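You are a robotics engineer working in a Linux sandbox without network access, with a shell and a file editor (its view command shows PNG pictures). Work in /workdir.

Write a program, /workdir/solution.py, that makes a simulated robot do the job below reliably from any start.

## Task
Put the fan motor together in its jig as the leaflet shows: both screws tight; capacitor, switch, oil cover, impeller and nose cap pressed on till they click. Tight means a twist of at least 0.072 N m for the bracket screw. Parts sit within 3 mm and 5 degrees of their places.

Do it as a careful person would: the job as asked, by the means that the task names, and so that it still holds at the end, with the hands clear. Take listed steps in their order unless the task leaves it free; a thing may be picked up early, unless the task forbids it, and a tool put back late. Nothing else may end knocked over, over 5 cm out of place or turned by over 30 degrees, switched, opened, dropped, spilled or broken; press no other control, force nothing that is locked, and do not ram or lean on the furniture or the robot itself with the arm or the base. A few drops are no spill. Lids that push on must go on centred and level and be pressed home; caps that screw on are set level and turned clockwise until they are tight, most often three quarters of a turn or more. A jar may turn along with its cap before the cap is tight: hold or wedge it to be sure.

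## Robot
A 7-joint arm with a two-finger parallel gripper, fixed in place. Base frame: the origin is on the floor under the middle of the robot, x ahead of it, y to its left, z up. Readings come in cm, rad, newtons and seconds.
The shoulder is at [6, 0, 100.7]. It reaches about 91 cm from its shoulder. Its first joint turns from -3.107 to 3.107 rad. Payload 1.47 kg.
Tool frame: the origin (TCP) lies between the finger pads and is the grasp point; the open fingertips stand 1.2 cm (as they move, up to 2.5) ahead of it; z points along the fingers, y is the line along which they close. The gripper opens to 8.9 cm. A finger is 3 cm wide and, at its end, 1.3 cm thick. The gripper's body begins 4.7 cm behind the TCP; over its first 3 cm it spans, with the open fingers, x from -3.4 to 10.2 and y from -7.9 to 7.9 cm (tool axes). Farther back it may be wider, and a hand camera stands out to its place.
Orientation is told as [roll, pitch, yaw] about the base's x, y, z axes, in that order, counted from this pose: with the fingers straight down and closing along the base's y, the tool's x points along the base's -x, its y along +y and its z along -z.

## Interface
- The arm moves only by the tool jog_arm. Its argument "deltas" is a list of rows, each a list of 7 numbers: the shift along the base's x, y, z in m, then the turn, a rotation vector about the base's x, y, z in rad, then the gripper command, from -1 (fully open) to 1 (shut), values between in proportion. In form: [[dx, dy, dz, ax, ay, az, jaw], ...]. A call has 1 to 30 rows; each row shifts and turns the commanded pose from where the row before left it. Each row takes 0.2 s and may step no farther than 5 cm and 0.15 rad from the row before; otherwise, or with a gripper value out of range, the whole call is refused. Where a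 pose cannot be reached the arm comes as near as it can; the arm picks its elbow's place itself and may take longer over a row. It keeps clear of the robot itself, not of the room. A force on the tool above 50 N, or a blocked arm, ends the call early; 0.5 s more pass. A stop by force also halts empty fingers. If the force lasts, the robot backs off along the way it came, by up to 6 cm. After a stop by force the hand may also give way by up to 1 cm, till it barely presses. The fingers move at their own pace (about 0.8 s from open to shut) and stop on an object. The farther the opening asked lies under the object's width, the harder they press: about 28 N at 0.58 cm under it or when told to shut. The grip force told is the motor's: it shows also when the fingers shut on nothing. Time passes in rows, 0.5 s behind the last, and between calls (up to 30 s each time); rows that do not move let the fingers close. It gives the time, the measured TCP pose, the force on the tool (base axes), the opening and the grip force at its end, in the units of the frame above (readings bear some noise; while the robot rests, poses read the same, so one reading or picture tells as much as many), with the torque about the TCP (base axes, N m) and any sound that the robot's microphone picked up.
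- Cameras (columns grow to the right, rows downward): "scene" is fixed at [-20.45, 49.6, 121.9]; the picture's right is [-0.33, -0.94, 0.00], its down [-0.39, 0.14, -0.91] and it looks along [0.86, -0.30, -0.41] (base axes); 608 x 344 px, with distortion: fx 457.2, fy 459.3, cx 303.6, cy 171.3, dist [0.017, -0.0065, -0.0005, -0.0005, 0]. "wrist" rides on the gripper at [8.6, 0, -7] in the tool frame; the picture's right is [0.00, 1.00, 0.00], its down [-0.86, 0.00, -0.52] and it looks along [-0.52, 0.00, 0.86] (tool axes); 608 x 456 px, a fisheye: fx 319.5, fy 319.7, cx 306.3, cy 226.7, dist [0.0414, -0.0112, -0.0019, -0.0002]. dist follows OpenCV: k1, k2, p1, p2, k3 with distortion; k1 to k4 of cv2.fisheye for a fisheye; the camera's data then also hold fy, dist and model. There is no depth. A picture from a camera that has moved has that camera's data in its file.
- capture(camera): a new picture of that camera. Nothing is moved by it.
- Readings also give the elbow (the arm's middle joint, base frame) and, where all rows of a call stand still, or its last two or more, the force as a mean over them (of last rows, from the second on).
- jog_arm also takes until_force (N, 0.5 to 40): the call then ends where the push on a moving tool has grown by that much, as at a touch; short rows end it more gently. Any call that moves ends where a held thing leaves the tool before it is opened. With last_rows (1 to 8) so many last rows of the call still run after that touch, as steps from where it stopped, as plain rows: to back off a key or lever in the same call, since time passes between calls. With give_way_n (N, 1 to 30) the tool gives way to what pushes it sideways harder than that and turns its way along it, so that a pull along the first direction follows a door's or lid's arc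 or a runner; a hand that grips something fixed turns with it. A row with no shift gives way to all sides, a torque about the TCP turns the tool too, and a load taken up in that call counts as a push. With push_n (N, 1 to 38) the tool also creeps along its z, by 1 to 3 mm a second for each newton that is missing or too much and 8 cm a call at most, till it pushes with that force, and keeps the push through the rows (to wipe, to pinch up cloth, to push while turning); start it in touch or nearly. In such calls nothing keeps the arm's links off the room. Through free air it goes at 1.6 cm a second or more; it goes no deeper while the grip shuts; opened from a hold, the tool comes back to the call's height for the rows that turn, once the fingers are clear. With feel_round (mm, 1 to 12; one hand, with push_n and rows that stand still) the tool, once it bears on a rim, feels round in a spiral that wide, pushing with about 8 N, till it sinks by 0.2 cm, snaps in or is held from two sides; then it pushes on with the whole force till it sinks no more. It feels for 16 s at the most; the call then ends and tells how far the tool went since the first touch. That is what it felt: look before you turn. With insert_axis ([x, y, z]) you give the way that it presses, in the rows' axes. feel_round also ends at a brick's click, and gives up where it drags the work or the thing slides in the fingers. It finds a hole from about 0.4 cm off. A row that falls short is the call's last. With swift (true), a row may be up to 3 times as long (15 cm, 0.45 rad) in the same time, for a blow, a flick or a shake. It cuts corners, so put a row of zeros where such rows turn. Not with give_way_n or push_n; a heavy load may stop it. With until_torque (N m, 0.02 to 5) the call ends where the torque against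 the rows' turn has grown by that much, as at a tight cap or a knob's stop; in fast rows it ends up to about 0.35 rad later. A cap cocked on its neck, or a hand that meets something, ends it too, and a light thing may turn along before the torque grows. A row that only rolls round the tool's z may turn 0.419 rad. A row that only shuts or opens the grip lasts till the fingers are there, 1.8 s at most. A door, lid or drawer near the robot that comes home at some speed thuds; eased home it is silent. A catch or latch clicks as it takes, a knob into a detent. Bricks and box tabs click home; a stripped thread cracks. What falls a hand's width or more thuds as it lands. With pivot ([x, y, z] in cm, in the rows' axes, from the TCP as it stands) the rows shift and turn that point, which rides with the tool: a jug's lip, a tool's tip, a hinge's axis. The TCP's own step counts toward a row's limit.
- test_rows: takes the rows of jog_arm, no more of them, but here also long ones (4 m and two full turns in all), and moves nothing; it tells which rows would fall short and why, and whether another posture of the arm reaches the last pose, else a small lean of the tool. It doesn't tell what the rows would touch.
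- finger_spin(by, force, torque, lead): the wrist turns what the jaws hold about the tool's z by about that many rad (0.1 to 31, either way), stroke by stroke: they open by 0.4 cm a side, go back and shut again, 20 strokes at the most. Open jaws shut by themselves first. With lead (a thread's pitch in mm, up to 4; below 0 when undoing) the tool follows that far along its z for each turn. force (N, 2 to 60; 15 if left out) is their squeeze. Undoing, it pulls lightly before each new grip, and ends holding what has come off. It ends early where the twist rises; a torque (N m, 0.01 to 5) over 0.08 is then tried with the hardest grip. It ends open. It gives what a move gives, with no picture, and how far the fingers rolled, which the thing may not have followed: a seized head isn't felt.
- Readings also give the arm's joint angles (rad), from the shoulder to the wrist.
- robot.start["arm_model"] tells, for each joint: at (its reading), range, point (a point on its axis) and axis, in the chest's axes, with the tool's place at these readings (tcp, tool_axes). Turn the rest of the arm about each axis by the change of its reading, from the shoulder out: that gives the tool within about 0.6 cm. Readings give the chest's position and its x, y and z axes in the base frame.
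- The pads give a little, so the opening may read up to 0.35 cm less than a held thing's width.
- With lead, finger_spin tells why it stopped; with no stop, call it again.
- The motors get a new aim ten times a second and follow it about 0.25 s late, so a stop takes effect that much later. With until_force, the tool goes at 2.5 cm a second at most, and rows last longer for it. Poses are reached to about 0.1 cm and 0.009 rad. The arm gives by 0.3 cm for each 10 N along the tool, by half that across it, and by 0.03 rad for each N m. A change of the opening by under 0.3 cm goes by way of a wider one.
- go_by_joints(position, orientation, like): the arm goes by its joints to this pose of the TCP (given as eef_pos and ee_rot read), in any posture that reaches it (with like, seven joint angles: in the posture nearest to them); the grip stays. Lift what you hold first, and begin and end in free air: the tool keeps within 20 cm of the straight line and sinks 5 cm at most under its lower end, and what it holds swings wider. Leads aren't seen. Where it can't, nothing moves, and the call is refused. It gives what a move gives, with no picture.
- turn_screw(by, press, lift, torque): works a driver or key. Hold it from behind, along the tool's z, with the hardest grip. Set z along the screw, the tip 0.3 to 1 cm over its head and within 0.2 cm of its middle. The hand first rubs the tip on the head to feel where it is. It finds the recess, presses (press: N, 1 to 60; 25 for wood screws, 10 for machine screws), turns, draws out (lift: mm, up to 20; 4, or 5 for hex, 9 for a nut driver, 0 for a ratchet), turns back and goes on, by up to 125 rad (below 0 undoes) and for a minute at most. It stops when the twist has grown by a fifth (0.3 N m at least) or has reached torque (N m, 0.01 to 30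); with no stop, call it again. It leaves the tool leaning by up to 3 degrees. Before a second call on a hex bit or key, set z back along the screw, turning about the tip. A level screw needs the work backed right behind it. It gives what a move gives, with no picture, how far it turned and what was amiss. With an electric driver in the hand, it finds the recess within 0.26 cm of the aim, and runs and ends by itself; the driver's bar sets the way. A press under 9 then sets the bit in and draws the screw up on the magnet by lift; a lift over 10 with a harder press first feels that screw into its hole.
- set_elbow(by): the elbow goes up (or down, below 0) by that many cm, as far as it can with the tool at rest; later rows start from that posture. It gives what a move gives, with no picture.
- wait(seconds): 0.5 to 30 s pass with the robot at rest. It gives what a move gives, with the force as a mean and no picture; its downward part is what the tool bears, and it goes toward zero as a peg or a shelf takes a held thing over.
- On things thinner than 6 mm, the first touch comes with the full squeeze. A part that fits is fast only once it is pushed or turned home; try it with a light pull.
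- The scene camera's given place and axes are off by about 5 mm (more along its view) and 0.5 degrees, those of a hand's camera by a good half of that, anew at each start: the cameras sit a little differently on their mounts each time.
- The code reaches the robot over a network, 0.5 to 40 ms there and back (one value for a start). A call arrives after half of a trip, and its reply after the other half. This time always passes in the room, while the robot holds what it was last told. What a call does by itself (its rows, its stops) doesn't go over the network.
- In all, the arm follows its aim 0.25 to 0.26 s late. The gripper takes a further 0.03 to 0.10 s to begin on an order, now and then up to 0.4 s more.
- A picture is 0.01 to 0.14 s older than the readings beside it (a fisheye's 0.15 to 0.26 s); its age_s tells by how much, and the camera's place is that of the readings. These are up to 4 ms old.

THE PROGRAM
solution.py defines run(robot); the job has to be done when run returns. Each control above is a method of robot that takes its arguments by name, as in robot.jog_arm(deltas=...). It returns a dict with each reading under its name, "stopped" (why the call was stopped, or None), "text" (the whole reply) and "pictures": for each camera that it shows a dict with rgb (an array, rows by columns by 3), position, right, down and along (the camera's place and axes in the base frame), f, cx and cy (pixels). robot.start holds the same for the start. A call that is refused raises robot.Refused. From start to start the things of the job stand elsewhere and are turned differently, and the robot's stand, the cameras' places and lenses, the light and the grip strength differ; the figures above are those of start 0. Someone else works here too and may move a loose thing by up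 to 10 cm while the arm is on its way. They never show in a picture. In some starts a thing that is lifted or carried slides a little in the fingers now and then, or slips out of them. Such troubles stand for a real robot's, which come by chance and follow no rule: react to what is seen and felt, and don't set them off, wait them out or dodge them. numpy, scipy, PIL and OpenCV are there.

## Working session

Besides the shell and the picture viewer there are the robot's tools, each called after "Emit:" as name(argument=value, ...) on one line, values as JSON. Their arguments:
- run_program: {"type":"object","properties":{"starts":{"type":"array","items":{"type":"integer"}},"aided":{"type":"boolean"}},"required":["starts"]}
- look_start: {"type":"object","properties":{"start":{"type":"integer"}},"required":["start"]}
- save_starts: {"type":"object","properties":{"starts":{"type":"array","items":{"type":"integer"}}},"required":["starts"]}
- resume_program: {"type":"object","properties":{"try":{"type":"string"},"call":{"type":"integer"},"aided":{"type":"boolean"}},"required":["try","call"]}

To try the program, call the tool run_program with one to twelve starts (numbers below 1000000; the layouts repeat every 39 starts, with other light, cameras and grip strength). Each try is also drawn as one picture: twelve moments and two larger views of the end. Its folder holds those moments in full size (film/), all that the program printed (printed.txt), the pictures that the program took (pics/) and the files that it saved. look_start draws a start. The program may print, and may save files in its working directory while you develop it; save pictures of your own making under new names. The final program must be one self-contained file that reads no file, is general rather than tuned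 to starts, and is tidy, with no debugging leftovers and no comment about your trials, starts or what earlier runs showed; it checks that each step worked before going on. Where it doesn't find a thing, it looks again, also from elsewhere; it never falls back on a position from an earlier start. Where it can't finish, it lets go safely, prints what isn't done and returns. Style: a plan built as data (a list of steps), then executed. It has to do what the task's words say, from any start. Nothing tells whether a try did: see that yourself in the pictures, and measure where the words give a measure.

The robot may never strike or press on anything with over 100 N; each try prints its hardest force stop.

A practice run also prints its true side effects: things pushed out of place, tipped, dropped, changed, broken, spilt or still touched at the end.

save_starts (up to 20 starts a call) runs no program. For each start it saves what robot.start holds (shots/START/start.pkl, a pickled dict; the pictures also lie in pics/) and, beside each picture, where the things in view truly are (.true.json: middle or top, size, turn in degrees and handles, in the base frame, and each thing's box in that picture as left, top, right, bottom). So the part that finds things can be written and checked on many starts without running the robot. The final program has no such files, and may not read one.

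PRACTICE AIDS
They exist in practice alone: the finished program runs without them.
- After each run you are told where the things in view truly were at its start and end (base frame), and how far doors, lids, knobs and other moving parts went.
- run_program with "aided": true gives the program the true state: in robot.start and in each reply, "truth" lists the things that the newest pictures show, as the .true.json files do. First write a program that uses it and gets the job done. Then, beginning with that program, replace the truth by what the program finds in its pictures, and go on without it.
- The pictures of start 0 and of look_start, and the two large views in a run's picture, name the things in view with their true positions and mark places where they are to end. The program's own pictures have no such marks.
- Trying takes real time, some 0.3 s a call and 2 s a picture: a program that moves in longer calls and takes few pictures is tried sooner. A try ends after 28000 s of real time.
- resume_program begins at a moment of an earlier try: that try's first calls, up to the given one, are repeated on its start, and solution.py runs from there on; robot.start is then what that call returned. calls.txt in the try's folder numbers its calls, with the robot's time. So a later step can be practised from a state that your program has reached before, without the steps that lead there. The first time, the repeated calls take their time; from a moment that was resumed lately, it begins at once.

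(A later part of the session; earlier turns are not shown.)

```bash
cd /workdir && cat src/30_arm.py src/35_relief.py src/40_view.py
```

```text
# ---------------------------------------------------------------- the arm and its hand

WIDE_OPEN = 8.85
LENS = pose((8.6, 0, -7), turn(-31.2 * DEG * EY) @ turn(90 * DEG * EZ))


def fingertip(opening):
    """How far the fingertips stand ahead of the TCP."""
    return np.sqrt(5.5 ** 2 - (opening / 2 - 0.9035) ** 2) - 3.004


def aimed(bearing, tilt):
    """Tool axes with the camera's side towards a bearing and the fingers leaning that way by a tilt."""
    return turn(np.multiply.outer(bearing, EZ)) @ turn(np.multiply.outer(tilt, -EY)) @ np.diag([1.0, -1, -1])


@cache
def fingers(opening):
    side, tip = opening / 2, fingertip(opening)
    return Shape(mirrored([(-1.52, 1.52, side, side + 1.3, tip - 1.3, tip),
                           (-1.52, 1.52, side, side + 1.7, tip - 3.8, tip - 1.3),
                           (-1.52, 1.52, side + 0.3, min(side + 4.3, 4.9 + 0.68 * side), tip - 7, tip - 3.8)], axis=1))


PALM = Shape([(-3.5, 3.5, -6.3, 6.3, -15, -4.6), (3.5, 11.1, -2.8, 2.8, -14, -6.5), (-6, -3.5, -2, 2, -13.5, -9.8)],
             [(0, 0, 4.3, -28, -15)])
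JOINT = Shape(balls=[(0, 6.5)])


@cache
def hand_points(opening):
    """Points on the hand, in the tool's axes."""
    return np.concatenate([fingers(opening).skin(0.5), PALM.skin(1.3)]).astype(np.float32)


class Chain:
    """The arm's kinematics. Solutions twist the upper arm and the forearm as little as they can."""

    def __init__(self, start):
        model = start["arm_model"]
        chest = pose(start["chest position"], np.transpose(start["chest axes"]))
        self.home, self.range = np.array(model["at"]), np.array(model["range"])
        self.points, self.axes = apply(chest, model["point"]), unit(model["axis"]) @ chest[:3, :3].T
        self.tool = chest @ pose(model["tcp"], np.transpose(model["tool_axes"]))
        self.shoulder = self.points[0]

    def forward(self, joints):
        """The tool's poses, and the joints' places and axes, for rows of joint angles."""
        frame, points, axes = np.tile(np.eye(4), (len(joints), 1, 1)), [], []
        for point, axis, angle in zip(self.points, self.axes, (joints - self.home).T):
            points.append(apply(frame, point))
            axes.append(frame[:, :3, :3] @ axis)
            r = turn(np.outer(angle, axis))
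            frame = frame @ pose(point - r @ point, r)
        return frame @ self.tool, np.stack(points, 1), np.stack(axes, 1)

    def guess(self, tools):
        """Rough joint angles for tool poses, with the elbow up."""
        wrist = apply(tools, -25 * EZ) - self.shoulder
        bearing = np.arctan2(wrist[:, 1], wrist[:, 0])
        lift = ((norm(wrist[:, :2]) - 33) / 32).clip(-0.2, 1.2)
        ahead, left, up = (turn(np.outer(-bearing, EZ)) @ tools[:, :3, 2:3])[..., 0].T
        below = -ahead * np.cos(lift) - up * np.sin(lift)
        bend = np.copysign(np.arcsin(np.hypot(left, below).clip(0, 1)), below)
        twist = np.arctan2(left * np.sign(bend), np.abs(below) + 0.1)
        joints = np.c_[bearing, 0.4 + 0.3 * lift, 0 * lift, 2.4 - 0.7 * lift, twist, bend, 0 * lift]
        roll = self.forward(joints)[0][:, :3, :2].swapaxes(1, 2) @ tools[:, :3, :2]
        joints[:, 6] = np.arctan2(roll[:, 1, 0] - roll[:, 0, 1], roll[:, 0, 0] + roll[:, 1, 1])
        return joints

    def solve(self, tools, seed=None):
        """Joint angles for a stack of tool poses, and which of them the arm reaches with ease."""
        joints = self.guess(tools) if seed is None else np.zeros((len(tools), 7)) + seed
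        straight = np.array([0, 0, 8e-4, 0, 1.5e-4, 0, 0])
        busy, miss = np.arange(len(tools)), np.ones(len(tools))
        for _ in range(30):
            reached, points, axes = self.forward(joints[busy])
            error = np.c_[(tools[busy, :3, 3] - reached[:, :3, 3]) / 30, turn_between(reached, tools[busy])]
            slope = np.concatenate([cross(axes, reached[:, None, :3, 3] - points) / 30, axes], 2)
            pull = slope @ error[..., None] - (straight * joints[busy])[..., None]
            step = np.linalg.solve(slope @ slope.swapaxes(1, 2) + np.diag(straight + 3e-4), pull)[..., 0]
            size = np.abs(step).max(1)
            joints[busy] += step * np.minimum(1, 0.4 / (size + 1e-9))[:, None]
            miss[busy] = norm(error)
            busy = busy[size > 4e-3]
            if not len(busy):
                break
        joints[:, 6] = wrap(joints[:, 6])
        inside = ((joints > self.range[:, 0] + 0.1) & (joints < self.range[:, 1] - 0.1)).all(1)
        return joints, inside & (miss < 8e-3) & (np.abs(joints[:, 3] - 1.84) < 1.14) & (np.abs(joints[:, [2, 4]]) < (0.8, 2.2)).all(1)

    def link_points(self, joints):
        """Points on the wrist, the forearm and the elbow."""
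        points = self.forward(joints)[1]
        wrist, elbow = points[:, 5, None], points[:, 3, None]
        return np.concatenate([wrist + t * (elbow - wrist) + JOINT.skin(3.0) for t in (0, 0.3, 1)], 1)


class Arm:
    """Moves the arm and keeps its last readings."""

    READINGS = np.diag([-1.0, 1, -1])

    def __init__(self, robot):
        self.robot, self.chain, self.reply = robot, Chain(robot.start), robot.start
        self.aim, self.jaw, self.clicks = self.tool, -1.0, 0

    @property
    def tool(self):
        return pose(self.reply["eef_pos"], Rotation.from_euler("xyz", self.reply["ee_rot"]).as_matrix() @ self.READINGS)

    @property
    def joints(self):
        return np.array(self.reply["joint angles"])

    @property
    def opening(self):
        return self.reply["gripper_width"]

    def call(self, control, **arguments):
        """Works a control. Tells whether it ended at the force or the torque that was asked."""
        try:
            self.reply = getattr(self.robot, control)(**arguments)
        except self.robot.Refused as refusal:
            raise NoWay(f"the robot refused: {refusal}") from None
        self.clicks += any(line.startswith("heard") and ("snap" in line or "click" in line)
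                           for line in self.reply["text"].splitlines())
        stopped = self.reply["stopped"]
        if stopped:
            self.aim = self.tool
            if "asked" not in stopped:
                raise Trouble(stopped)
        return bool(stopped)

    def jog(self, goal, step=3.0, twist_step=0.14, **guards):
        """Moves in a straight line. Tells whether a guard ended the move."""
        shift, twist = goal[:3, 3] - self.aim[:3, 3], turn_between(self.aim, goal)
        count = int(max(1, np.ceil(norm(shift) / step), np.ceil(norm(twist) / twist_step)))
        rows = [[*(shift / count / 100).tolist(), *(twist / count).tolist(), self.jaw]] * count
        for row in range(0, count, 30):
            if self.call("jog_arm", deltas=rows[row:row + 30], **guards):
                return True
        self.aim = goal
        return False

    def trim(self, goal, tolerance=0.04, tries=3):
        """Takes out what the arm misses a pose by."""
        for _ in range(tries):
            miss = goal[:3, 3] - self.tool[:3, 3]
            if np.abs(miss).max() < tolerance or norm(miss) > 0.5:
                break
            self.jog(shifted(self.aim, miss))
        self.aim = goal

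    def swing(self, goal, joints, halvings=2):
        """Moves by the joints; where the robot finds no way, by halves, and at last in straight lines."""
        angles = Rotation.from_matrix(goal[:3, :3] @ self.READINGS).as_euler("xyz")
        try:
            self.call("go_by_joints", position=goal[:3, 3].tolist(), orientation=angles.tolist(), like=joints.tolist())
            self.aim = goal
        except NoWay:
            way = np.linspace(self.joints, joints, 3 if halvings else 5)[1:]
            for tool, posture in zip([*self.chain.forward(way[:-1])[0], goal], way):
                if halvings:
                    self.swing(tool, posture, halvings - 1)
                else:
                    self.jog(tool, 2.0)

    def grip(self, opening):
        """Opens the fingers so far; at zero they squeeze."""
        self.jaw = float(np.clip(1 - (opening + 0.05) / 4.45, -1, 1)) if opening else 1.0
        self.call("jog_arm", deltas=[[0.0] * 6 + [self.jaw]])

    def force(self):
        self.call("wait", seconds=0.6)
        return np.array(self.reply["mean force"])

    def picture(self, camera="wrist"):
        self.call("wait", seconds=0.5)
        return self.robot.capture(camera=camera)["pictures"][camera]


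# ---------------------------------------------------------------- free space

class Relief:
    """A map of heights over and around the bench, in the jig's axes."""

    CELL, CORNER, CELLS = 0.1, np.array([-62.0, -70.0]), (1020, 1200)

    def __init__(self, bench, leaflet, heights=None):
        self.bench, self.back, self.leaflet, self.widened = bench, inverse(bench).astype(np.float32), leaflet, {}
        self.heights = np.zeros(self.CELLS, np.float32) if heights is None else heights

    @classmethod
    def of_room(cls, bench, shoulder, leaflet, doubt=0.0):
        """The wall, the door, the leaflet, the neighbouring kit and the robot's own stand."""
        u, v = np.indices(cls.CELLS) * cls.CELL + cls.CORNER[:, None, None]
        base = apply(inverse(bench), shoulder)
        from_base = np.hypot(u - base[0], v - base[1])

        def block(height, u0, u1, v0, v1):
            return height * ((u > u0 - doubt) & (u < u1 + doubt) & (v > v0 - doubt) & (v < v1 + doubt))

        foot, slope, middle = leaflet
        heights = np.max([
            block(200, 34.5, 99, -99, 99), block(200, 30.35, 99, -99, -4.9),
            ((v - foot - slope * u + 0.1 + doubt) * 1.45).clip(0, 27) * block(1, middle - 21.5, middle + 21.5, 0, 99),
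            ((v - 23.5 + doubt) * 1.45).clip(0, 27) * block(1, -99, -35, 0, 99),
            block(1.4, -99, -29.7, 7.8, 18.7), block(4.5, -99, -30.6, 10.4, 17.2), block(8, -99, -38, 7.8, 18.7),
            block(2.2, -99, -34.1, -9, 2.2), 3 * (from_base < 20), 35 * (from_base < 8)], 0)
        return cls(bench, leaflet, heights.astype(np.float32))

    def cells(self, local):
        index = ((local[..., :2] - self.CORNER.astype(np.float32)) / self.CELL + 0.5).astype(np.int32)
        return index[..., 0].clip(0, self.CELLS[0] - 1), index[..., 1].clip(0, self.CELLS[1] - 1)

    def adding(self, things):
        heights = self.heights.copy()
        for thing in things:
            local = apply(self.back @ thing.pose, thing.kind.shape.skin(0.1))
            np.maximum.at(heights, self.cells(local), local[:, 2].astype(np.float32))
        return Relief(self.bench, self.leaflet, heights)

    def before_leaflet(self, points):
        u, v, z = apply(self.back, points).T
        return (v < self.leaflet[0] + self.leaflet[1] * u + 0.5 * z - 0.35) | (np.abs(u - self.leaflet[2]) > 22)

    def height_at(self, point):
        u, v = self.cells(apply(self.back, point))
        return self.heights[max(u - 1, 0):u + 2, max(v - 1, 0):v + 2].max()

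    def headroom(self, poses, points, margin=0.0):
        """For each pose, how far its points keep above all that stands within a margin of them."""
        if margin not in self.widened:
            width = 2 * round(margin / self.CELL) + 1
            self.widened[margin] = cv2.dilate(self.heights, cv2.getStructuringElement(cv2.MORPH_ELLIPSE, (width, width)))
        local = apply((self.back @ poses).astype(np.float32), points.astype(np.float32))
        return (local[..., 2] - self.widened[margin][self.cells(local)]).min(-1)


# ---------------------------------------------------------------- pictures

class View:
    """A picture, with the camera's pose and the hand that stands in its way."""

    def __init__(self, picture, tool=None, opening=WIDE_OPEN, mount=np.eye(4)):
        self.rgb, self.tool, self.fingers = picture["rgb"], tool, fingers(round(opening, 1))
        self.focal = np.array([picture["f"], picture.get("fy", picture["f"])])
        self.centre = np.array([picture["cx"], picture["cy"]])
        self.lens, self.fisheye = picture.get("dist", np.zeros(5)), picture.get("model") == "fisheye"
        axes = Rotation.from_matrix(np.transpose([picture[k] for k in ("right", "down", "along")])).as_matrix()
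        self.told = pose(picture["position"], axes)
        self.pose = self.told @ mount

    @property
    def eye(self):
        return self.pose[:3, 3]

    def project(self, points):
        """Pixels of points; those far off the axis land outside the picture."""
        local = (points - self.eye) @ self.pose[:3, :3]
        radius = np.hypot(local[..., 0], local[..., 1]) + 1e-9
        angle, k = np.arctan2(radius, local[..., 2]), self.lens
        if self.fisheye:
            square = angle.clip(0, 1.3) ** 2
            spread = angle * (1 + square * (k[0] + square * (k[1] + square * (k[2] + square * k[3]))))
        else:
            flat = np.tan(angle.clip(0, 1.0))
            spread = flat * (1 + k[0] * flat ** 2 + k[1] * flat ** 4)
        return local[..., :2] * (spread / radius)[..., None] * self.focal + self.centre

    @staticmethod
    def sample(image, pixels, method=cv2.INTER_LINEAR):
        pixels = pixels.astype(np.float32)
        return cv2.remap(image, pixels[..., 0], pixels[..., 1], method)

    def shows(self, pixels):
        """Which pixels lie in the picture's sharp part, above the gripper's body?"""
        height, width = self.rgb.shape[:2]
        inside = (pixels > 5).all(-1) & (pixels < (width - 6, height * (0.89 if self.fisheye else 0.98))).all(-1)
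        return inside & (norm((pixels - self.centre) / self.focal) < 1.08)

    def unhidden(self, points, things):
        """The indices of the points that are in the picture, with neither a finger nor a thing before them."""
        kept = np.flatnonzero(self.shows(self.project(points)) & (points[:, 2] > TABLE - 0.15))
        middle = points.mean(0)
        ray, size = unit(middle - self.eye), norm(points - middle).max()
        screens = [(self.fingers, self.tool)] + [(thing.kind.shape, thing.pose) for thing in things
                                                 if norm(cross(thing.middle - self.eye, ray)) < thing.kind.size + size]
        for shape, place in screens:
            back = inverse(place)
            kept = kept[~shape.hides(apply(back, points[kept]), apply(back, self.eye))]
        return kept

    @cached_property
    def tones(self):
        """The picture with dark parts and colours brought out, for finding edges."""
        root = np.sqrt(cv2.GaussianBlur(self.rgb.astype(np.float32), (0, 0), 0.6) + 10)
        return 2 * root - root.mean(-1, keepdims=True)

    @cached_property
    def clear(self):
        """1 where a pixel shows the room, 0 where it shows the hand."""
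        height, width = self.rgb.shape[:2]
        mask = self.shows(np.stack(np.meshgrid(np.arange(width), np.arange(height)), -1)).astype(np.uint8)
        if self.tool is not None:
            self.blot(mask, self.tool, self.fingers.pieces, 9)
        return mask.astype(np.float32)

    def blot(self, mask, place, pieces, rim):
        """Clears the pixels of a mask that convex pieces cover, and a rim round them."""
        for piece in pieces:
            pixels = self.project(apply(place, (piece[:, None] + piece).reshape(-1, 3) / 2))
            outline = cv2.convexHull(pixels.round().astype(np.int32))
            cv2.fillConvexPoly(mask, outline, 0)
            cv2.polylines(mask, [outline], True, 0, rim)

    @cached_property
    def logs(self):
        """Per pixel: log brightness, log red over green and log blue over green."""
        red, green, blue = np.log(cv2.GaussianBlur(self.rgb.astype(np.float32), (0, 0), 0.8) + 6).transpose(2, 0, 1)
        return np.stack([(red + green + blue) / 3, red - green, blue - green], -1)

    def paint(self, bench, green, leaflet):
        """Works out how likely each pixel is of each colour, given the bench top's own green."""
        hue, odds = self.logs[..., 1:] - green[1:].astype(np.float32), {}
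        grain = 0.012 * np.exp(green[0] - self.logs[..., 0]).astype(np.float32)
        for name, (start, end, spread) in PALETTE.items():
            start, way = np.float32(start), np.float32(end) - np.float32(start)
            off = hue - start - ((hue - start) @ way / (way @ way)).clip(0, 1)[..., None] * way
            odds[name] = (1 + (off ** 2).sum(-1) / (4 * (spread ** 2 + grain ** 2))) ** -4
        total = sum(odds.values()) + 1e-3
        self.colours = {name: value / total for name, value in odds.items()}
        top = np.ones(total.shape, np.uint8)
        for u, row in lattice(np.arange(BENCH_RIGHT, -50, -5), range(8)):
            tile = lattice((u - 5, u), (row / 8, (row + 1) / 8), (0,))
            tile[:, 1] = BENCH_FRONT + tile[:, 1] * (leaflet[0] + leaflet[1] * tile[:, 0] - BENCH_FRONT)
            self.blot(top, bench, [tile], 1)
        self.beyond = top.astype(np.float32)
        unusual = 0
        for width in (17, 31):
            usual = np.log(cv2.medianBlur(self.rgb, width).astype(np.float32) + 6)
            odd = self.logs - np.stack([usual.mean(-1), usual[..., 0] - usual[..., 1], usual[..., 2] - usual[..., 1]], -1)
            unusual = np.maximum(unusual, (norm(odd * np.float32([1, 3, 3])) / 0.25 - 0.4).clip(0, 1))
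        pale = self.colours["grey"] + 0.5 * (self.colours["bench"] + self.colours["wood"] + self.colours["copper"])
        self.colours["speck"] = cv2.GaussianBlur(unusual * pale, (0, 0), 1.0)
        self.colours["grey"] *= 1 - 0.55 * self.beyond * (1 - 0.6 * unusual)

    def flatten(self, image, points):
        """An image's values at a sheet of points, and how much they count."""
        pixels = self.project(points)
        return self.sample(image, pixels), self.sample(self.clear, pixels)

    def nearest_edges(self, points, tangents, reach):
        """For points on edges: how many pixels off the picture's edge lies, how sure that is,
        and how that offset changes as the point moves."""
        pixels = self.project(points)
        slopes = np.stack([self.project(points + 0.01 * axis) - pixels for axis in np.eye(3)], -1) / 0.01
        along = unit((slopes @ tangents[..., None])[..., 0])
        across = along[:, ::-1] * (-1, 1)
        half = max(2, int(2.5 * reach))
        steps = np.arange(-half - 1, half + 1.01, 0.5)
        line = pixels[:, None] + across[:, None] * steps[:, None]
        profile = sum(self.sample(self.tones, line + k * along[:, None], cv2.INTER_CUBIC) for k in (-1, 0, 1)) / 3
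        change = norm(profile[:, 2:] - profile[:, :-2])
        before, here, after, steps = change[:, :-2], change[:, 1:-1], change[:, 2:], steps[2:-2]
        merit = ((here >= after) & (here > before)) * here.clip(0, 1) * np.exp(-0.5 * (steps / reach) ** 2)
        best = np.arange(len(points)), merit.argmax(1)
        offset = steps[best[1]] + 0.25 * (before - after)[best] / (before - 2 * here + after)[best].clip(None, -1e-6)
        weight = (merit[best] > 0) * ((here[best] - 0.12) / 0.5).clip(0, 1)
        return offset.clip(-half, half), weight, (across[:, None] @ slopes)[:, 0]
```

```bash
cd /workdir && cat src/50_fit.py src/55_find.py
```

```text
# ---------------------------------------------------------------- fitting shapes to pictures

@dataclass(eq=False)
class Thing:
    name: str
    kind: Kind
    pose: np.ndarray = None

    @property
    def middle(self):
        return apply(self.pose, self.kind.middle)


def visible_edges(thing, view, others):
    """Points on the edges of a thing that a view should show, and their directions, in the thing's axes."""
    distance = norm(thing.middle - view.eye)
    spacing = next((s for s in (0.12, 0.2, 0.35) if s > distance / 110 * min(2, 0.6 + thing.kind.size / 5)), 0.6)
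    points, tangents, out = thing.kind.shape.edges(apply(inverse(thing.pose), view.eye), spacing)
    placed = apply(thing.pose, points + 0.03 * out)
    kept = view.unhidden(placed, [other for other in others if other is not thing])
    return points[kept], tangents[kept]


def pulls(place, edges, view, reach):
    """Edge points in the room, their offsets in the picture, the offsets' weights and slopes."""
    points = apply(place, edges[0])
    offset, weight, slope = view.nearest_edges(points, edges[1] @ place[:3, :3].T, reach)
    weight *= np.where(points[:, 2] < TABLE + 0.1, 0.25, 1) / (1 + (2 * offset / reach) ** 2)
    return points, offset, weight, slope


def fit(things, views, others, slack, reaches=(4, 3, 2, 1.5, 1, 1), axes=np.eye(3), about=None, worth=np.inf):
    """Moves things together till their edges lie on those in the views. The slack tells how far they may
    be off along and about the axes; a view is worth so many separate readings at most.
    Returns the share of their edges that the views bear out."""
    about, moved = things[0].middle if about is None else about, np.zeros(6)
    basis = np.kron(np.eye(2), axes)
    stiffness = np.diag(1 / np.maximum(slack, 1e-4) ** 2)
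    found = shown = 0
    for round_, reach in enumerate(reaches):
        if round_ % 3 == 0:
            seen = [(thing, view, visible_edges(thing, view, others)) for thing in things for view in views]
        normal, pull, found, shown = stiffness.copy(), -stiffness @ moved, 0, 0
        for thing, view, edges in seen:
            if len(edges[0]):
                points, offset, weight, slope = pulls(thing.pose, edges, view, reach)
                rows = np.c_[slope, cross(points - about, slope)] @ basis
                counted = weight / (reach ** 2 + 2 * weight.sum() / worth)
                normal += rows.T @ (rows * counted[:, None])
                pull += rows.T @ (counted * offset)
                found += weight.sum()
                shown += np.where(points[:, 2] < TABLE + 0.1, 0.25, 1).sum()
        step = np.linalg.solve(normal, pull)
        moved += step
        for thing in things:
            thing.pose = nudged(thing.pose, basis @ step, about)
        about = about + axes @ step[:3]
    return found / (shown + 5)


def calibrate(fixtures, views, others, mount, reaches):
    """Fits the fixtures and the camera's place on its mount together. Returns that place."""
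    size = 6 + 3 * len(fixtures)
    for reach in reaches:
        normal, pull = np.eye(size) * 10, np.zeros(size)
        for view, (index, thing) in product(views, enumerate(fixtures)):
            edges = visible_edges(thing, view, others)
            if len(edges[0]) and norm(thing.middle - view.eye) < 45:
                points, offset, weight, slope = pulls(thing.pose, edges, view, reach)
                rows, axes = np.zeros((len(points), size)), view.pose[:3, :3]
                rows[:, :6] = -np.c_[slope @ axes, cross(points - view.eye, slope) @ axes]
                rows[:, 6 + 3 * index:9 + 3 * index] = np.c_[slope[:, :2], cross(points - thing.middle, slope)[:, 2]]
                normal += rows.T @ (rows * weight[:, None])
                pull += rows.T @ (weight * offset)
        step = np.linalg.solve(normal, pull)
        mount = mount @ pose(step[:3], turn(step[3:6]))
        for view in views:
            view.pose = view.told @ mount
        for thing, (x, y, yaw) in zip(fixtures, step[6:].reshape(-1, 3)):
            thing.pose = nudged(thing.pose, np.array([x, y, 0, 0, 0, yaw]), thing.middle)
    return mount


def find_bench(views, middle, half, cell, yaws):
    """Where the wooden fixtures stand on the green bench, near a place: the jig's pose and how well it fits."""
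    def sheet(extent):
        steps = np.arange(-extent, extent + cell / 2, cell)
        return lattice(steps, steps, [0]).reshape(len(steps), len(steps), 3)

    maps = []
    for height in (1.2, 0):
        total, count = 0, 1e-3
        for view in views:
            logs, seen = view.flatten(view.logs, sheet(half + 36) + (*middle[:2], TABLE + height))
            red, blue = logs[..., 1], logs[..., 2]
            if height:
                match = ((red - blue - 0.35) / 0.2).clip(0, 1) * ((red - 0.05) / 0.1).clip(0, 1)
            else:
                match = ((-red - blue - 0.1) / 0.1).clip(0, 1) * (-red / 0.05).clip(0, 1)
            total, count = total + seen * (2 * match - 1), count + seen
        maps.append((total / count).astype(np.float32))
    found = []
    for yaw in yaws:
        u, v, _ = (sheet(36) @ turn(yaw * EZ)).transpose(2, 0, 1)
        off = np.min([np.maximum(np.abs(u - x) - kind.shape.boxes[0, 0, 1], np.abs(v - y) - kind.shape.boxes[0, 1, 1])
                      for kind, (x, y) in FIXTURES.values()], 0)
        beyond, near = np.maximum(u - 30, -11 - v), (u > -25) & (v < 22)
        patterns = [(off < 0, (off > 0.5) & (off < 4)), (near & (beyond < 0) & (off > 1), near & (beyond > 0) & (beyond < 6))]
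        score = sum(cv2.matchTemplate(image, (yes / yes.sum() - no / no.sum()).astype(np.float32), cv2.TM_CCORR)
                    for image, (yes, no) in zip(maps, patterns))
        place = np.array(np.unravel_index(score.argmax(), score.shape)) * cell - half + middle[:2]
        found.append((pose((*place, TABLE), yaw=yaw), score.max()))
    return max(found, key=lambda entry: entry[1])


def bench_green(views, bench):
    """The bench top's own brightness and hue in the views."""
    spots = apply(bench, lattice(np.arange(-28, 29), np.arange(-10, 23), [0]))[None]
    return np.median(np.concatenate([logs[clear > 0.99] for logs, clear in (v.flatten(v.logs, spots) for v in views)]), 0)


def find_leaflet(views, bench, green):
    """The line v = a + b u along which the leaflet's foot meets the bench, and the u of its middle."""
    u, v = np.arange(-33, 30.1, 0.5), np.arange(14, 36, 0.1)
    spots, rise = apply(bench, lattice(u, v, [0])).reshape(len(u), len(v), 3), 0
    for view in views:
        logs, clear = view.flatten(view.logs, spots)
        paper = (norm(logs[..., 1:] - green[1:]) / 0.15).clip(0, 1)
        rise += sum(np.roll(paper, -k, 1) - np.roll(paper, k, 1) for k in (1, 3, 5)) * np.roll(clear, -5, 1) * clear
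    lines = lattice(np.arange(20, 30, 0.1), np.arange(-0.12, 0.12, 0.005))
    rows = ((lines[:, :1] + lines[:, 1:] * u - v[0]) / 0.1).round().astype(int)
    along = rise[np.arange(len(u)), rows]
    best = along.sum(1).argmax()
    under = np.convolve((along[best] / np.median(along[best])).clip(0, 1), np.ones(85), "valid")
    return (*lines[best], u[42 + under.argmax()])


# ---------------------------------------------------------------- finding things

def colour_volume(kind, views, known, bench, area):
    """How much the views agree on a kind's colours in the cells over an area (u0, u1, v0, v1) of the bench."""
    cell = np.array([0.2, 0.2, max(0.25, (min(2 * kind.size, 9) + 2.5) / 16)])
    corner = np.array([area[0], area[2], cell[2] / 2])
    coarse = np.ceil([(area[1] - area[0]) / 0.8, (area[3] - area[2]) / 0.8]).astype(int)
    sheet = lattice(np.arange(coarse[0]) * 0.8 + 0.3, np.arange(coarse[1]) * 0.8 + 0.3, [0]).reshape(*coarse, 3) + corner
    total = np.zeros((16, 4 * coarse[0], 4 * coarse[1], 2), np.float32)
    for view in views:
        unexplained = view.clear.copy()
        for thing in known:
            shape = thing.kind.shape
            details = shape if thing.kind.colours else Shape(rods=[*shape.rods, *[(*b[:3], b[4], b[4]) for b in shape.bores]])
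            view.blot(unexplained, thing.pose, details.pieces, 3)
        own = sum(view.colours[name] for name in kind.colours)
        weight = unexplained * (0.35 + 0.65 * (own + view.colours["bench"]).clip(0, 1))
        if "grey" in kind.colours or kind is SCREW:
            weight *= 1 - 0.7 * view.beyond
        image = np.dstack([own * weight, weight + 0.15 * (view.clear - unexplained)])
        for level, layer in enumerate(total):
            points = apply(bench, sheet + EZ * level * cell[2])
            near = cv2.resize((30 / norm(points - view.eye)).astype(np.float32) ** 2, None, fx=4, fy=4)
            layer += view.sample(image, cv2.resize(view.project(points).astype(np.float32), None, fx=4, fy=4)) * near[..., None]
    volume = np.pad(np.moveaxis(total[..., 0] / (total[..., 1] + 0.15), 0, 2) ** 2, 1)
    return volume, pose(-corner / cell + 1.5, np.diag(1 / cell)) @ inverse(bench)


def likely_poses(kind, volume, to_cells, ground, chance, count, usual):
    """Poses in which a thing fills a coloured blob of the volume, resting in its usual way or in any way."""
    inside, outside = kind.probes

    def values(poses, points):
        index = apply((to_cells @ poses).astype(np.float32), points).astype(np.int32)
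        return volume[tuple(index[..., i].clip(0, volume.shape[i] - 1) for i in range(3))].mean(1)

    def judged(axes, places):
        poses = pose(places - axes @ kind.middle, axes)
        poses[:, 2, 3] -= ground.headroom(poses, inside * 0.9 + kind.middle * 0.1) - 0.04 * kind.size
        return poses, (values(poses, inside) - 0.8 * values(poses, outside)) * ground.before_leaflet(apply(poses, kind.middle))

    draws = 2500 if usual else 6000
    weights = volume.ravel() ** 3
    cells = np.flatnonzero(weights >= 1e-3 * weights.max())
    weights = weights[cells].astype(float) + 1e-12
    cells = np.transpose(np.unravel_index(chance.choice(cells, draws, p=weights / weights.sum()), volume.shape))
    rests = np.array([shortest_turn(down, -EZ) for down in kind.downs[:1 if usual else None]])
    leans = chance.normal(0, 0.4, (draws, 3)) * (chance.random((draws, 1)) < 0.25 * (not usual))
    axes = turn(np.outer(chance.uniform(0, 2 * np.pi, draws), EZ) + leans) @ rests[chance.integers(len(rests), size=draws)]
    offsets = (axes @ (chance.choice(inside, draws) - kind.middle)[..., None])[..., 0]
    poses, scores = judged(axes, apply(inverse(to_cells), cells + 0.5) - offsets * chance.random((draws, 1)) ** 0.3)
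    for spread, keep in ((1, 60), (0.7, 40), (0.5, 30), (0.3, 20), (0.2, 20)):
        best = distinct(kind, poses, scores, keep)
        poses, scores, brood = poses[best], scores[best], np.repeat(poses[best], 24, 0)
        twists = chance.normal(0, 0.25 * spread, (len(brood), 3))
        twists[::1 if usual else 2, :2] = 0
        shifts = chance.normal(0, spread * (0.15 + 0.08 * kind.size), (len(brood), 3))
        young, their = judged(turn(twists) @ brood[:, :3, :3], apply(brood, kind.middle) + shifts)
        poses, scores = np.r_[poses, young], np.r_[scores, their]
    best = distinct(kind, poses, scores, count)
    return poses[best][scores[best] > 0.4 * scores.max()]


def distinct(kind, poses, scores, count):
    """The best poses that differ from each other, and only a few from any one place."""
    middles, left, chosen = apply(poses, kind.middle), scores.copy(), []
    crowd = np.zeros(len(poses))
    while len(chosen) < count and left.max() > -1:
        best = left.argmax()
        chosen.append(best)
        away = norm(middles - middles[best])
        alike = np.abs(poses[:, :3, 2] @ poses[best, :3, 2]) > 0.93
        if kind.folds:
            alike &= np.abs(poses[:, :3, 0] @ poses[best, :3, 0]) > 0.93
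        crowd += away < kind.size
        left[(alike & (away < 0.3 + 0.25 * kind.size)) | (crowd >= max(3, count / 4))] = -9
    return np.array(chosen)


def colour_match(thing, views, others):
    """How well the views show a thing's colours on it, and other colours round it."""
    kind, others = thing.kind, [other for other in others if other is not thing]
    inside, outside = kind.probes
    spots = np.r_[inside[:70] * 0.9 + kind.middle * 0.1, outside, np.reshape([spot for spot, _ in kind.marks], (-1, 3))]
    group = np.r_[[0] * 70, [1] * len(outside), 2 + np.arange(len(kind.marks))].astype(int)
    total, count = np.zeros(group.max() + 1), np.full(group.max() + 1, 1e-3)
    for view in views:
        eye = apply(inverse(thing.pose), view.eye)
        free = ~kind.shape.hides(spots + 2 * kind.size * unit(spots - eye), eye)
        shown = view.unhidden(apply(thing.pose, spots), others)
        shown = shown[free[shown] | (group[shown] != 1)]
        if len(shown):
            pixels = view.project(apply(thing.pose, spots[shown]))[None]
            own = sum(view.sample(view.colours[name], pixels)[0] for name in kind.colours)
            marked = [view.sample(view.colours[name], pixels)[0] for _, name in kind.marks]
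            counts = view.sample(view.clear, pixels)[0]
            np.add.at(total, group[shown], np.choose(group[shown], [own, own, *marked]) * counts)
            np.add.at(count, group[shown], counts)
    doubt = np.r_[0, 0, [0.5] * len(kind.marks)]
    body, around, *marks = (total + 0.5 * doubt) / (count + doubt)
    return (0.6 * body + 0.4 * np.mean(marks or body)) * (1 - 0.8 * around)


def best_views(thing, views, count=6):
    """The nearest views that have the thing in the picture."""
    showing = [v for v in views if v.sample(v.clear, v.project(thing.middle)[None, None])[0, 0] > 0.9]
    return sorted(showing, key=lambda view: norm(view.eye - thing.middle))[:count]


def rested(thing, ground):
    """The thing's pose made exact if it lies flat on a level face, else None."""
    kind, down = thing.kind, -thing.pose[2, :3]
    spins = np.arange(0, 360, 360 // kind.folds) * DEG if kind.folds else [np.arctan2(down[0], -down[1])]
    downs = [turn(EZ * spin) @ unit(d) for d in kind.downs for spin in spins]
    downs += [-d for d in downs if kind.reversible]
    nearest = max(downs, key=lambda d: d @ down)
    if nearest @ down < np.cos(0.06 + 0.12 / kind.size):
        return None
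    flat = nudged(thing.pose, np.r_[0, 0, 0, turn_between(np.eye(3), shortest_turn(thing.pose[:3, :3] @ nearest, -EZ))],
                  thing.middle)
    lowest = apply(flat, kind.shape.skin(0.1))[:, 2].min()
    level = TABLE + ground.height_at(thing.middle)
    level = min((TABLE, level), key=lambda z: abs(z - lowest))
    return shifted(flat, EZ * (level - lowest)) if abs(level - lowest) < 0.3 else None


def settle(thing, views, others, ground, reaches=(3, 2, 2, 1.5, 1, 1), level=False):
    """Fits a loose thing to the views, flat on its support where they allow it. Returns how well it fits."""
    views, others = best_views(thing, views), [other for other in others if other is not thing]
    share = fit([thing], views, others, (0.5, 0.5, 0.3, 0, 0, 0.3) if level else (0.5, 0.5, 0.3, 0.25, 0.25, 0.3), reaches)
    flat = Thing(thing.name, thing.kind, rested(thing, ground))
    if flat.pose is not None:
        flat_share = fit([flat], views, others, (0.5, 0.5, 0, 0, 0, 0.3), (1.5, 1, 1))
        if flat_share > 0.9 * share:
            thing.pose, share = flat.pose, max(flat_share, share) + 0.04
    kind = thing.kind
    sunk = ground.headroom(thing.pose, kind.probes[0] * 0.7 + kind.middle * 0.3)
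    odd = kind.downs[0] == UPRIGHT and not kind.reversible and thing.pose[2, 2] < -0.5
    possible = -0.3 < sunk < 0.4 + 0.3 * kind.size and ground.before_leaflet(thing.middle)
    return share * colour_match(thing, views, others) * (1 if possible else 0.4) * (1 - 0.15 * odd)


def find(name, kind, views, known, ground, area, chance):
    """The candidates for a thing in an area of the bench, the best first, with how well they fit."""
    volume, to_cells = colour_volume(kind, views, known, ground.bench, area)
    found = []
    for usual, count in ((True, 3), (False, 5)):
        for place in likely_poses(kind, volume, to_cells, ground, chance, count * (2 if kind is SCREW else 1), usual):
            variants = [0 * EZ]
            if kind.folds == 1:
                variants.append(np.pi * EZ)
            elif not kind.reversible and not (usual and kind.downs[0] == UPRIGHT):
                variants.append(np.pi * EY)
            if kind is SWITCH:
                variants += [np.pi / 2 * EY, -np.pi / 2 * EY]
            for variant in variants:
                thing = Thing(name, kind, place @ pose(kind.middle, turn(variant)) @ pose(-kind.middle))
                found.append((settle(thing, views, known, ground, level=usual), thing))
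    return sorted(found, key=lambda entry: -entry[0])
```

```bash
cd /workdir && cat src/60_grips.py
```

```text
# ---------------------------------------------------------------- choosing grips

@dataclass(eq=False)
class Faces:
    """Two opposite faces by which a part can be held. They lie along the y of a frame, a width apart,
    and reach so far along its x and its z."""
    frame: np.ndarray
    width: float
    reach: tuple
    cost: float = 0.0


def sides(width, low, high, half=0.0, yaw=0, x=0.0, cost=0.0):
    return Faces(pose((x, 0, (low + high) / 2), yaw=yaw * DEG), width, (half, (high - low) / 2), cost)


def ends(height, reach, cost=1.0):
    return Faces(pose(EZ * height / 2, turn(90 * DEG * EX)), height, reach, cost)


FACES = {
    FOOT: [sides(1.18, 2.3, 5.5, 0, yaw, x, 0.6 * abs(np.cos(yaw * DEG))) for x in (-4, 4) for yaw in range(0, 360, 30)],
    CAPACITOR: [sides(3.36, 0.8, 3.05, 0.6, 90), sides(1.42, 0.8, 3.05, 1.55), ends(3.17, (0.7, 0))],
    SWITCH: [sides(2.0, 0.8, 2.55, 0.65, 90), sides(1.5, 0.8, 2.55, 0.9), ends(3.17, (0.5, 0))],
    PLAIN_BUSH: [sides(1.74, 0.05, 1.55), ends(1.6, (0.6, 0.6))],
    STATOR: [sides(5.58, 0.55, 3.0, 0, yaw, cost=abs(yaw) / 150) for yaw in range(-45, 46, 15)],
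    ROTOR: [sides(0.98, 4.0, 7.25), sides(0.58, 7.5, 10.5, cost=0.5), sides(2.7, 1.7, 3.75)],
    SPACER: [sides(1.6, 0.05, 0.97), ends(1.02, (0.55, 0.55))],
    TOP_BRACKET: [sides(3.0, 0.6, 1.28, 4.8)],
    SCREW: [sides(0.88, 1.65, 1.97), ends(1.99, (0.15, 0.15))],
    FLANGED_BUSH: [sides(2.5, 0.95, 1.66), ends(1.71, (0.6, 0.6))],
    OIL_COVER: [sides(3.2, 0.05, 1.17), ends(1.22, (1.1, 1.1))],
    IMPELLER: [sides(3.2, 1.2, 2.13, 0, yaw) for yaw in range(0, 120, 15)],
    NOSE_CAP: [sides(2.22, 0.05, 1.15)],
}


class Grips:
    """The tool poses, in a part's axes, that hold it by two faces. Each comes from one of a ring of ways."""

    def __init__(self, kind, faces):
        self.width, tip, frame, (half, rise) = faces.width, fingertip(faces.width), faces.frame, faces.reach
        self.endwise = abs(frame[2, 1]) > 0.5
        count = 1 if self.endwise and not kind.folds else 48
        self.ways = frame @ pose(axes=aimed(0.0, np.arange(count) * 7.5 * DEG)) @ pose(-tip * EZ)
        patch = lattice(*[span(-r, r, 0.15 if min(half, rise) > 0.2 else 0.04) for r in (half, 0, rise)])
        patch, skin = (apply(inverse(self.ways), p).astype(np.float32) for p in (apply(frame, patch), kind.shape.skin(0.2)))
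        aside = np.array([0, 0.4, 0.8, 1.05, 1.28, *np.arange(1.7, max(half, rise) + 1.2, 0.6)])
        aside = np.unique(np.r_[aside, -aside])
        across = np.abs(skin[:, None, :, 0] - aside[:, None])
        wider = (across < 1.65) & (np.abs(np.abs(skin[:, None, :, 1]) - faces.width / 2 - 2.5) < 2.46)
        deepest = np.minimum(np.where(wider, skin[:, None, :, 2], 99).min(2) - tip - 0.08,
                             np.where(across < 4, skin[:, None, :, 2], 99).min(2) + 4)
        way, column, bite = lattice(range(count), range(len(aside)), np.arange(-10, 12)).T
        shift = np.c_[aside[column], 0 * bite, 0.15 * bite].astype(np.float32)
        x, behind = patch[way, :, 0] - shift[:, :1], tip + shift[:, 2:] - patch[way, :, 2]
        within = np.minimum(1.5 - np.abs(x), np.minimum(behind, 3.2 - behind))
        covered = (within > 0.02) / ((within > 0.02).sum(1, keepdims=True) + 1e-9)
        middle = [(covered * c).sum(1) for c in (x, behind)]
        length = np.sqrt(12 * sum((covered * (c - m[:, None]) ** 2).sum(1) for c, m in zip((x, behind), middle)))
        weight_at = apply(inverse(self.ways), kind.middle)[way] - shift
        lever = np.hypot(weight_at[:, 0] - middle[0], tip - weight_at[:, 2] - middle[1])
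        secure = within.max(1)
        kept = (secure > 0.14) & (length > 0.2) & (behind.min(1) < 0.5) & (shift[:, 2] < deepest[way, column])
        self.way, self.poses = way[kept], self.ways[way[kept]] @ pose(shift[kept])
        self.cost = (0.2 / secure[kept].clip(0, 0.7) + 0.35 / length[kept] + 0.12 * lever[kept]
                     + 0.1 * np.abs(shift[kept, 0]) + faces.cost)


@cache
def grips_of(kind):
    return [Grips(kind, faces) for faces in FACES[kind]]


@dataclass(frozen=True)
class Fit:
    """How the open hand fits round a part: each finger's gap, the margin kept, and how far the hand
    stands off the part's middle, so that one finger draws the part in."""
    gap: float
    margin: float
    cost: float
    aside: float = 0.0

    def opening(self, width):
        return round(min(WIDE_OPEN, width + 2 * (self.gap + abs(self.aside))), 2)

    @cache
    def swept(self, width):
        """Points that the hand passes as it comes along the tool's z and closes: tips, palm and fingers."""
        apart = fingers(self.opening(width)).skin(0.5)
        points = np.r_[apart, fingers(width).skin(0.5), apart[::2] - 2.5 * EZ]
        if self.aside:
            points = np.r_[points, fingers(round(width + self.gap + abs(self.aside), 2)).skin(0.5)]
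        tips = points[points[:, 2] > fingertip(self.opening(width)) - 0.2]
        return [p + self.aside * EY for p in (tips, PALM.skin(1.3), points)]


FITS = [Fit(0.2, 0.1, 1.0), Fit(0.35, 0.2, 0.4), Fit(0.6, 0.4, 0.0)]
DRAWING_FITS = [Fit(0.3, 0.1, 1.2 + 0.4 * abs(aside), aside) for aside in (-0.8, 0.8, -1.5, 1.5)]


class Site:
    """A pose of a part among its neighbours, where it is to be taken or let go."""

    def __init__(self, kind, place, relief, chain, fits=FITS):
        if not kind.folds:
            level = cross(EZ, place[:3, 2])
            side = unit(level if norm(level) > 0.1 else cross(place[:3, 2], relief.bench[:3, 0]))
            place = pose(place[:3, 3], np.c_[cross(side, place[:3, 2]), side, place[:3, 2]])
        self.poses = place @ pose(yaw=np.arange(0, 360, 360 / (kind.folds or 24)) * DEG)
        self.kind, self.relief, self.chain, self.fits, self.reach, self.tried = kind, relief, chain, fits, {}, {}

    def reach_costs(self, grips):
        """For each way and each of the part's like poses: how awkward it is for the arm."""
        if grips not in self.reach:
            tools = self.poses @ grips.ways[:, None]
            lean = np.arccos((-tools[..., 2, 2]).clip(-1, 1))
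            steepest = 98 if self.poses[0, 2, 3] > TABLE + 5 else 68
            fair = (lean < steepest * DEG) & (np.abs(tools[..., 2, 1]) < 0.75) & (tools[..., 2, 0] > -0.8)
            costs = np.full(lean.shape, np.inf)
            if fair.any():
                joints, easy = self.chain.solve(shifted(tools[fair], 2 * EZ))
                easy &= (np.abs(joints[:, 6]) < 2.75) & (self.relief.headroom(np.eye(4), self.chain.link_points(joints)) > 0.5)
                costs[fair] = np.where(easy, 0.7 * lean[fair] ** 2 + 0.6 * tools[fair][:, 2, 1] ** 2
                                       + 0.03 * np.abs(joints[:, 6]) + 2 * (joints[:, 3] - 2.7).clip(0), np.inf)
            self.reach[grips] = costs
        return self.reach[grips]

    def best(self, grips, index):
        """For some of the grips: the least cost here, with the like pose and the fit that give it."""
        known = self.tried.setdefault(grips, np.full((len(grips.cost), 3), np.nan))
        new = index[np.isnan(known[index, 0])]
        reach = self.reach_costs(grips)[grips.way[new]]
        costs, fits = np.full(reach.shape, np.inf), np.zeros(reach.shape)
        for number, fit in enumerate(self.fits):
            roomier = 0 < number < len(FITS)
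            rows, columns = np.nonzero(np.isfinite(costs) if roomier else np.isfinite(reach) & np.isinf(costs))
            tools = self.poses[columns] @ grips.poses[new[rows]]
            tips, palm, swept = fit.swept(grips.width)
            for points, margin, above in ((tips, fit.margin, 0.1), (palm, 2 * fit.margin, 0.3), (swept, fit.margin, 0.1)):
                free = self.relief.headroom(tools, points, margin) > above
                rows, columns, tools = rows[free], columns[free], tools[free]
            if fit.aside:
                drawn = shifted(self.poses[columns], fit.aside * tools[:, :3, 1])
                free = (self.relief.headroom(drawn, self.kind.shape.skin(0.5)) > -0.1) & (np.abs(tools[:, 2, 1]) < 0.05)
                rows, columns = rows[free], columns[free]
            costs[rows, columns], fits[rows, columns] = reach[rows, columns] + fit.cost, number
        which = costs.argmin(1)
        known[new] = np.c_[costs.min(1), which, fits[np.arange(len(new)), which]]
        return known[index].T


@dataclass
class Transfer:
    """A grip that serves at two sites, with the part's poses and the hand's fits there."""
    cost: float = np.inf
    grips: Grips = None
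    index: int = 0
    poses: tuple = ()
    fits: tuple = ()

    @property
    def grip(self):
        return self.grips.poses[self.index]


def best_transfer(kind, start, end, bound=np.inf, shunned=()):
    """The cheapest grip that takes a part from one site to another. Grips like the shunned ones cost more."""
    found = Transfer(bound)
    for grips in grips_of(kind):
        if grips.cost.min() > found.cost:
            continue
        extra = grips.cost + sum(0.6 * (norm(turn_between(grips.poses, old)) < 0.1) for old in shunned)
        least = extra + sum(site.reach_costs(grips).min(1)[grips.way] for site in (start, end))
        order, batch = np.argsort(least), 600 // len(start.poses)
        for row in range(0, len(order), batch):
            index = order[row:row + batch]
            index = index[least[index] < found.cost]
            if not len(index):
                break
            index = index[np.isfinite(start.best(grips, index)[0])]
            both = [site.best(grips, index) for site in (start, end)]
            total = extra[index] + both[0][0] + both[1][0]
            if len(index) and total.min() < found.cost:
                i = total.argmin()
                found = Transfer(total[i], grips, index[i], [s.poses[int(e[1, i])] for s, e in zip((start, end), both)],
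                                 [s.fits[int(e[2, i])] for s, e in zip((start, end), both)])
    return found if found.grips else Transfer()


def spare_sites(kind, relief, chain, avoided=(), rests=None):
    """Lists of sites, each on a free stretch of the bench near the jig, for the ways in which a part can lie."""
    if rests is None:
        rests = [shortest_turn(down, -EZ) for down in kind.downs[:3 if kind is CAPACITOR else 2]]
        rests = [shortest_turn(kind.downs[2], -EZ)] if kind is SCREW else rests
    spots = apply(relief.bench, lattice(np.arange(-24, 25), np.arange(BENCH_FRONT + 4, 18), [0]))
    room = cv2.distanceTransform((relief.heights < 0.1).astype(np.uint8), cv2.DIST_L2, 3) * relief.CELL
    room = room[relief.cells(apply(relief.back, spots))] - 0.7 * kind.size
    merit = room.clip(None, 4) - 0.04 * norm(spots - relief.bench[:3, 3]) - 0.3 * (norm((spots - chain.shoulder)[:, :2]) - 58).clip(0)
    merit -= sum(0.5 * (14 - norm((spots - point)[:, :2])).clip(0) for point in avoided)
    for _ in range(3):
        spot, sites = spots[merit.argmax()], []
        for rest in rests:
            around = 1 if abs(rest[2, 2]) > 0.99 and not kind.folds else 12
            for place in pose(axes=rest, yaw=np.arange(around) * 30 * DEG + heading(relief.bench)):
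                place = shifted(place, spot - place[:3, :3] @ kind.middle)
                place = shifted(place, EZ * (TABLE - apply(place, kind.shape.skin(0.1))[:, 2].min()))
                if relief.headroom(place, kind.shape.skin(0.3), 0.6) > -0.1:
                    sites.append(Site(kind, place, relief, chain))
        merit[norm(spots - spot) < 6] = -99
        yield sites


def plan_transfer(kind, start, seat, shunned=()):
    """The next transfer that brings a part nearer to its seat, and whether it ends there."""
    detour = 1.0
    best, direct = best_transfer(kind, start, seat, shunned=shunned), True
    total = best.cost
    for sites in spare_sites(kind, start.relief, start.chain):
        if total < 3.5 + 2 * min(grips.cost.min() for grips in grips_of(kind)):
            break
        for site in sites:
            there = best_transfer(kind, start, site, total - detour - 1, shunned)
            onward = best_transfer(kind, site, seat, total - detour - there.cost) if there.grips else there
            if onward.grips:
                best, direct, total = there, False, there.cost + onward.cost + detour
        if best.grips:
            break
    return best, direct
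```

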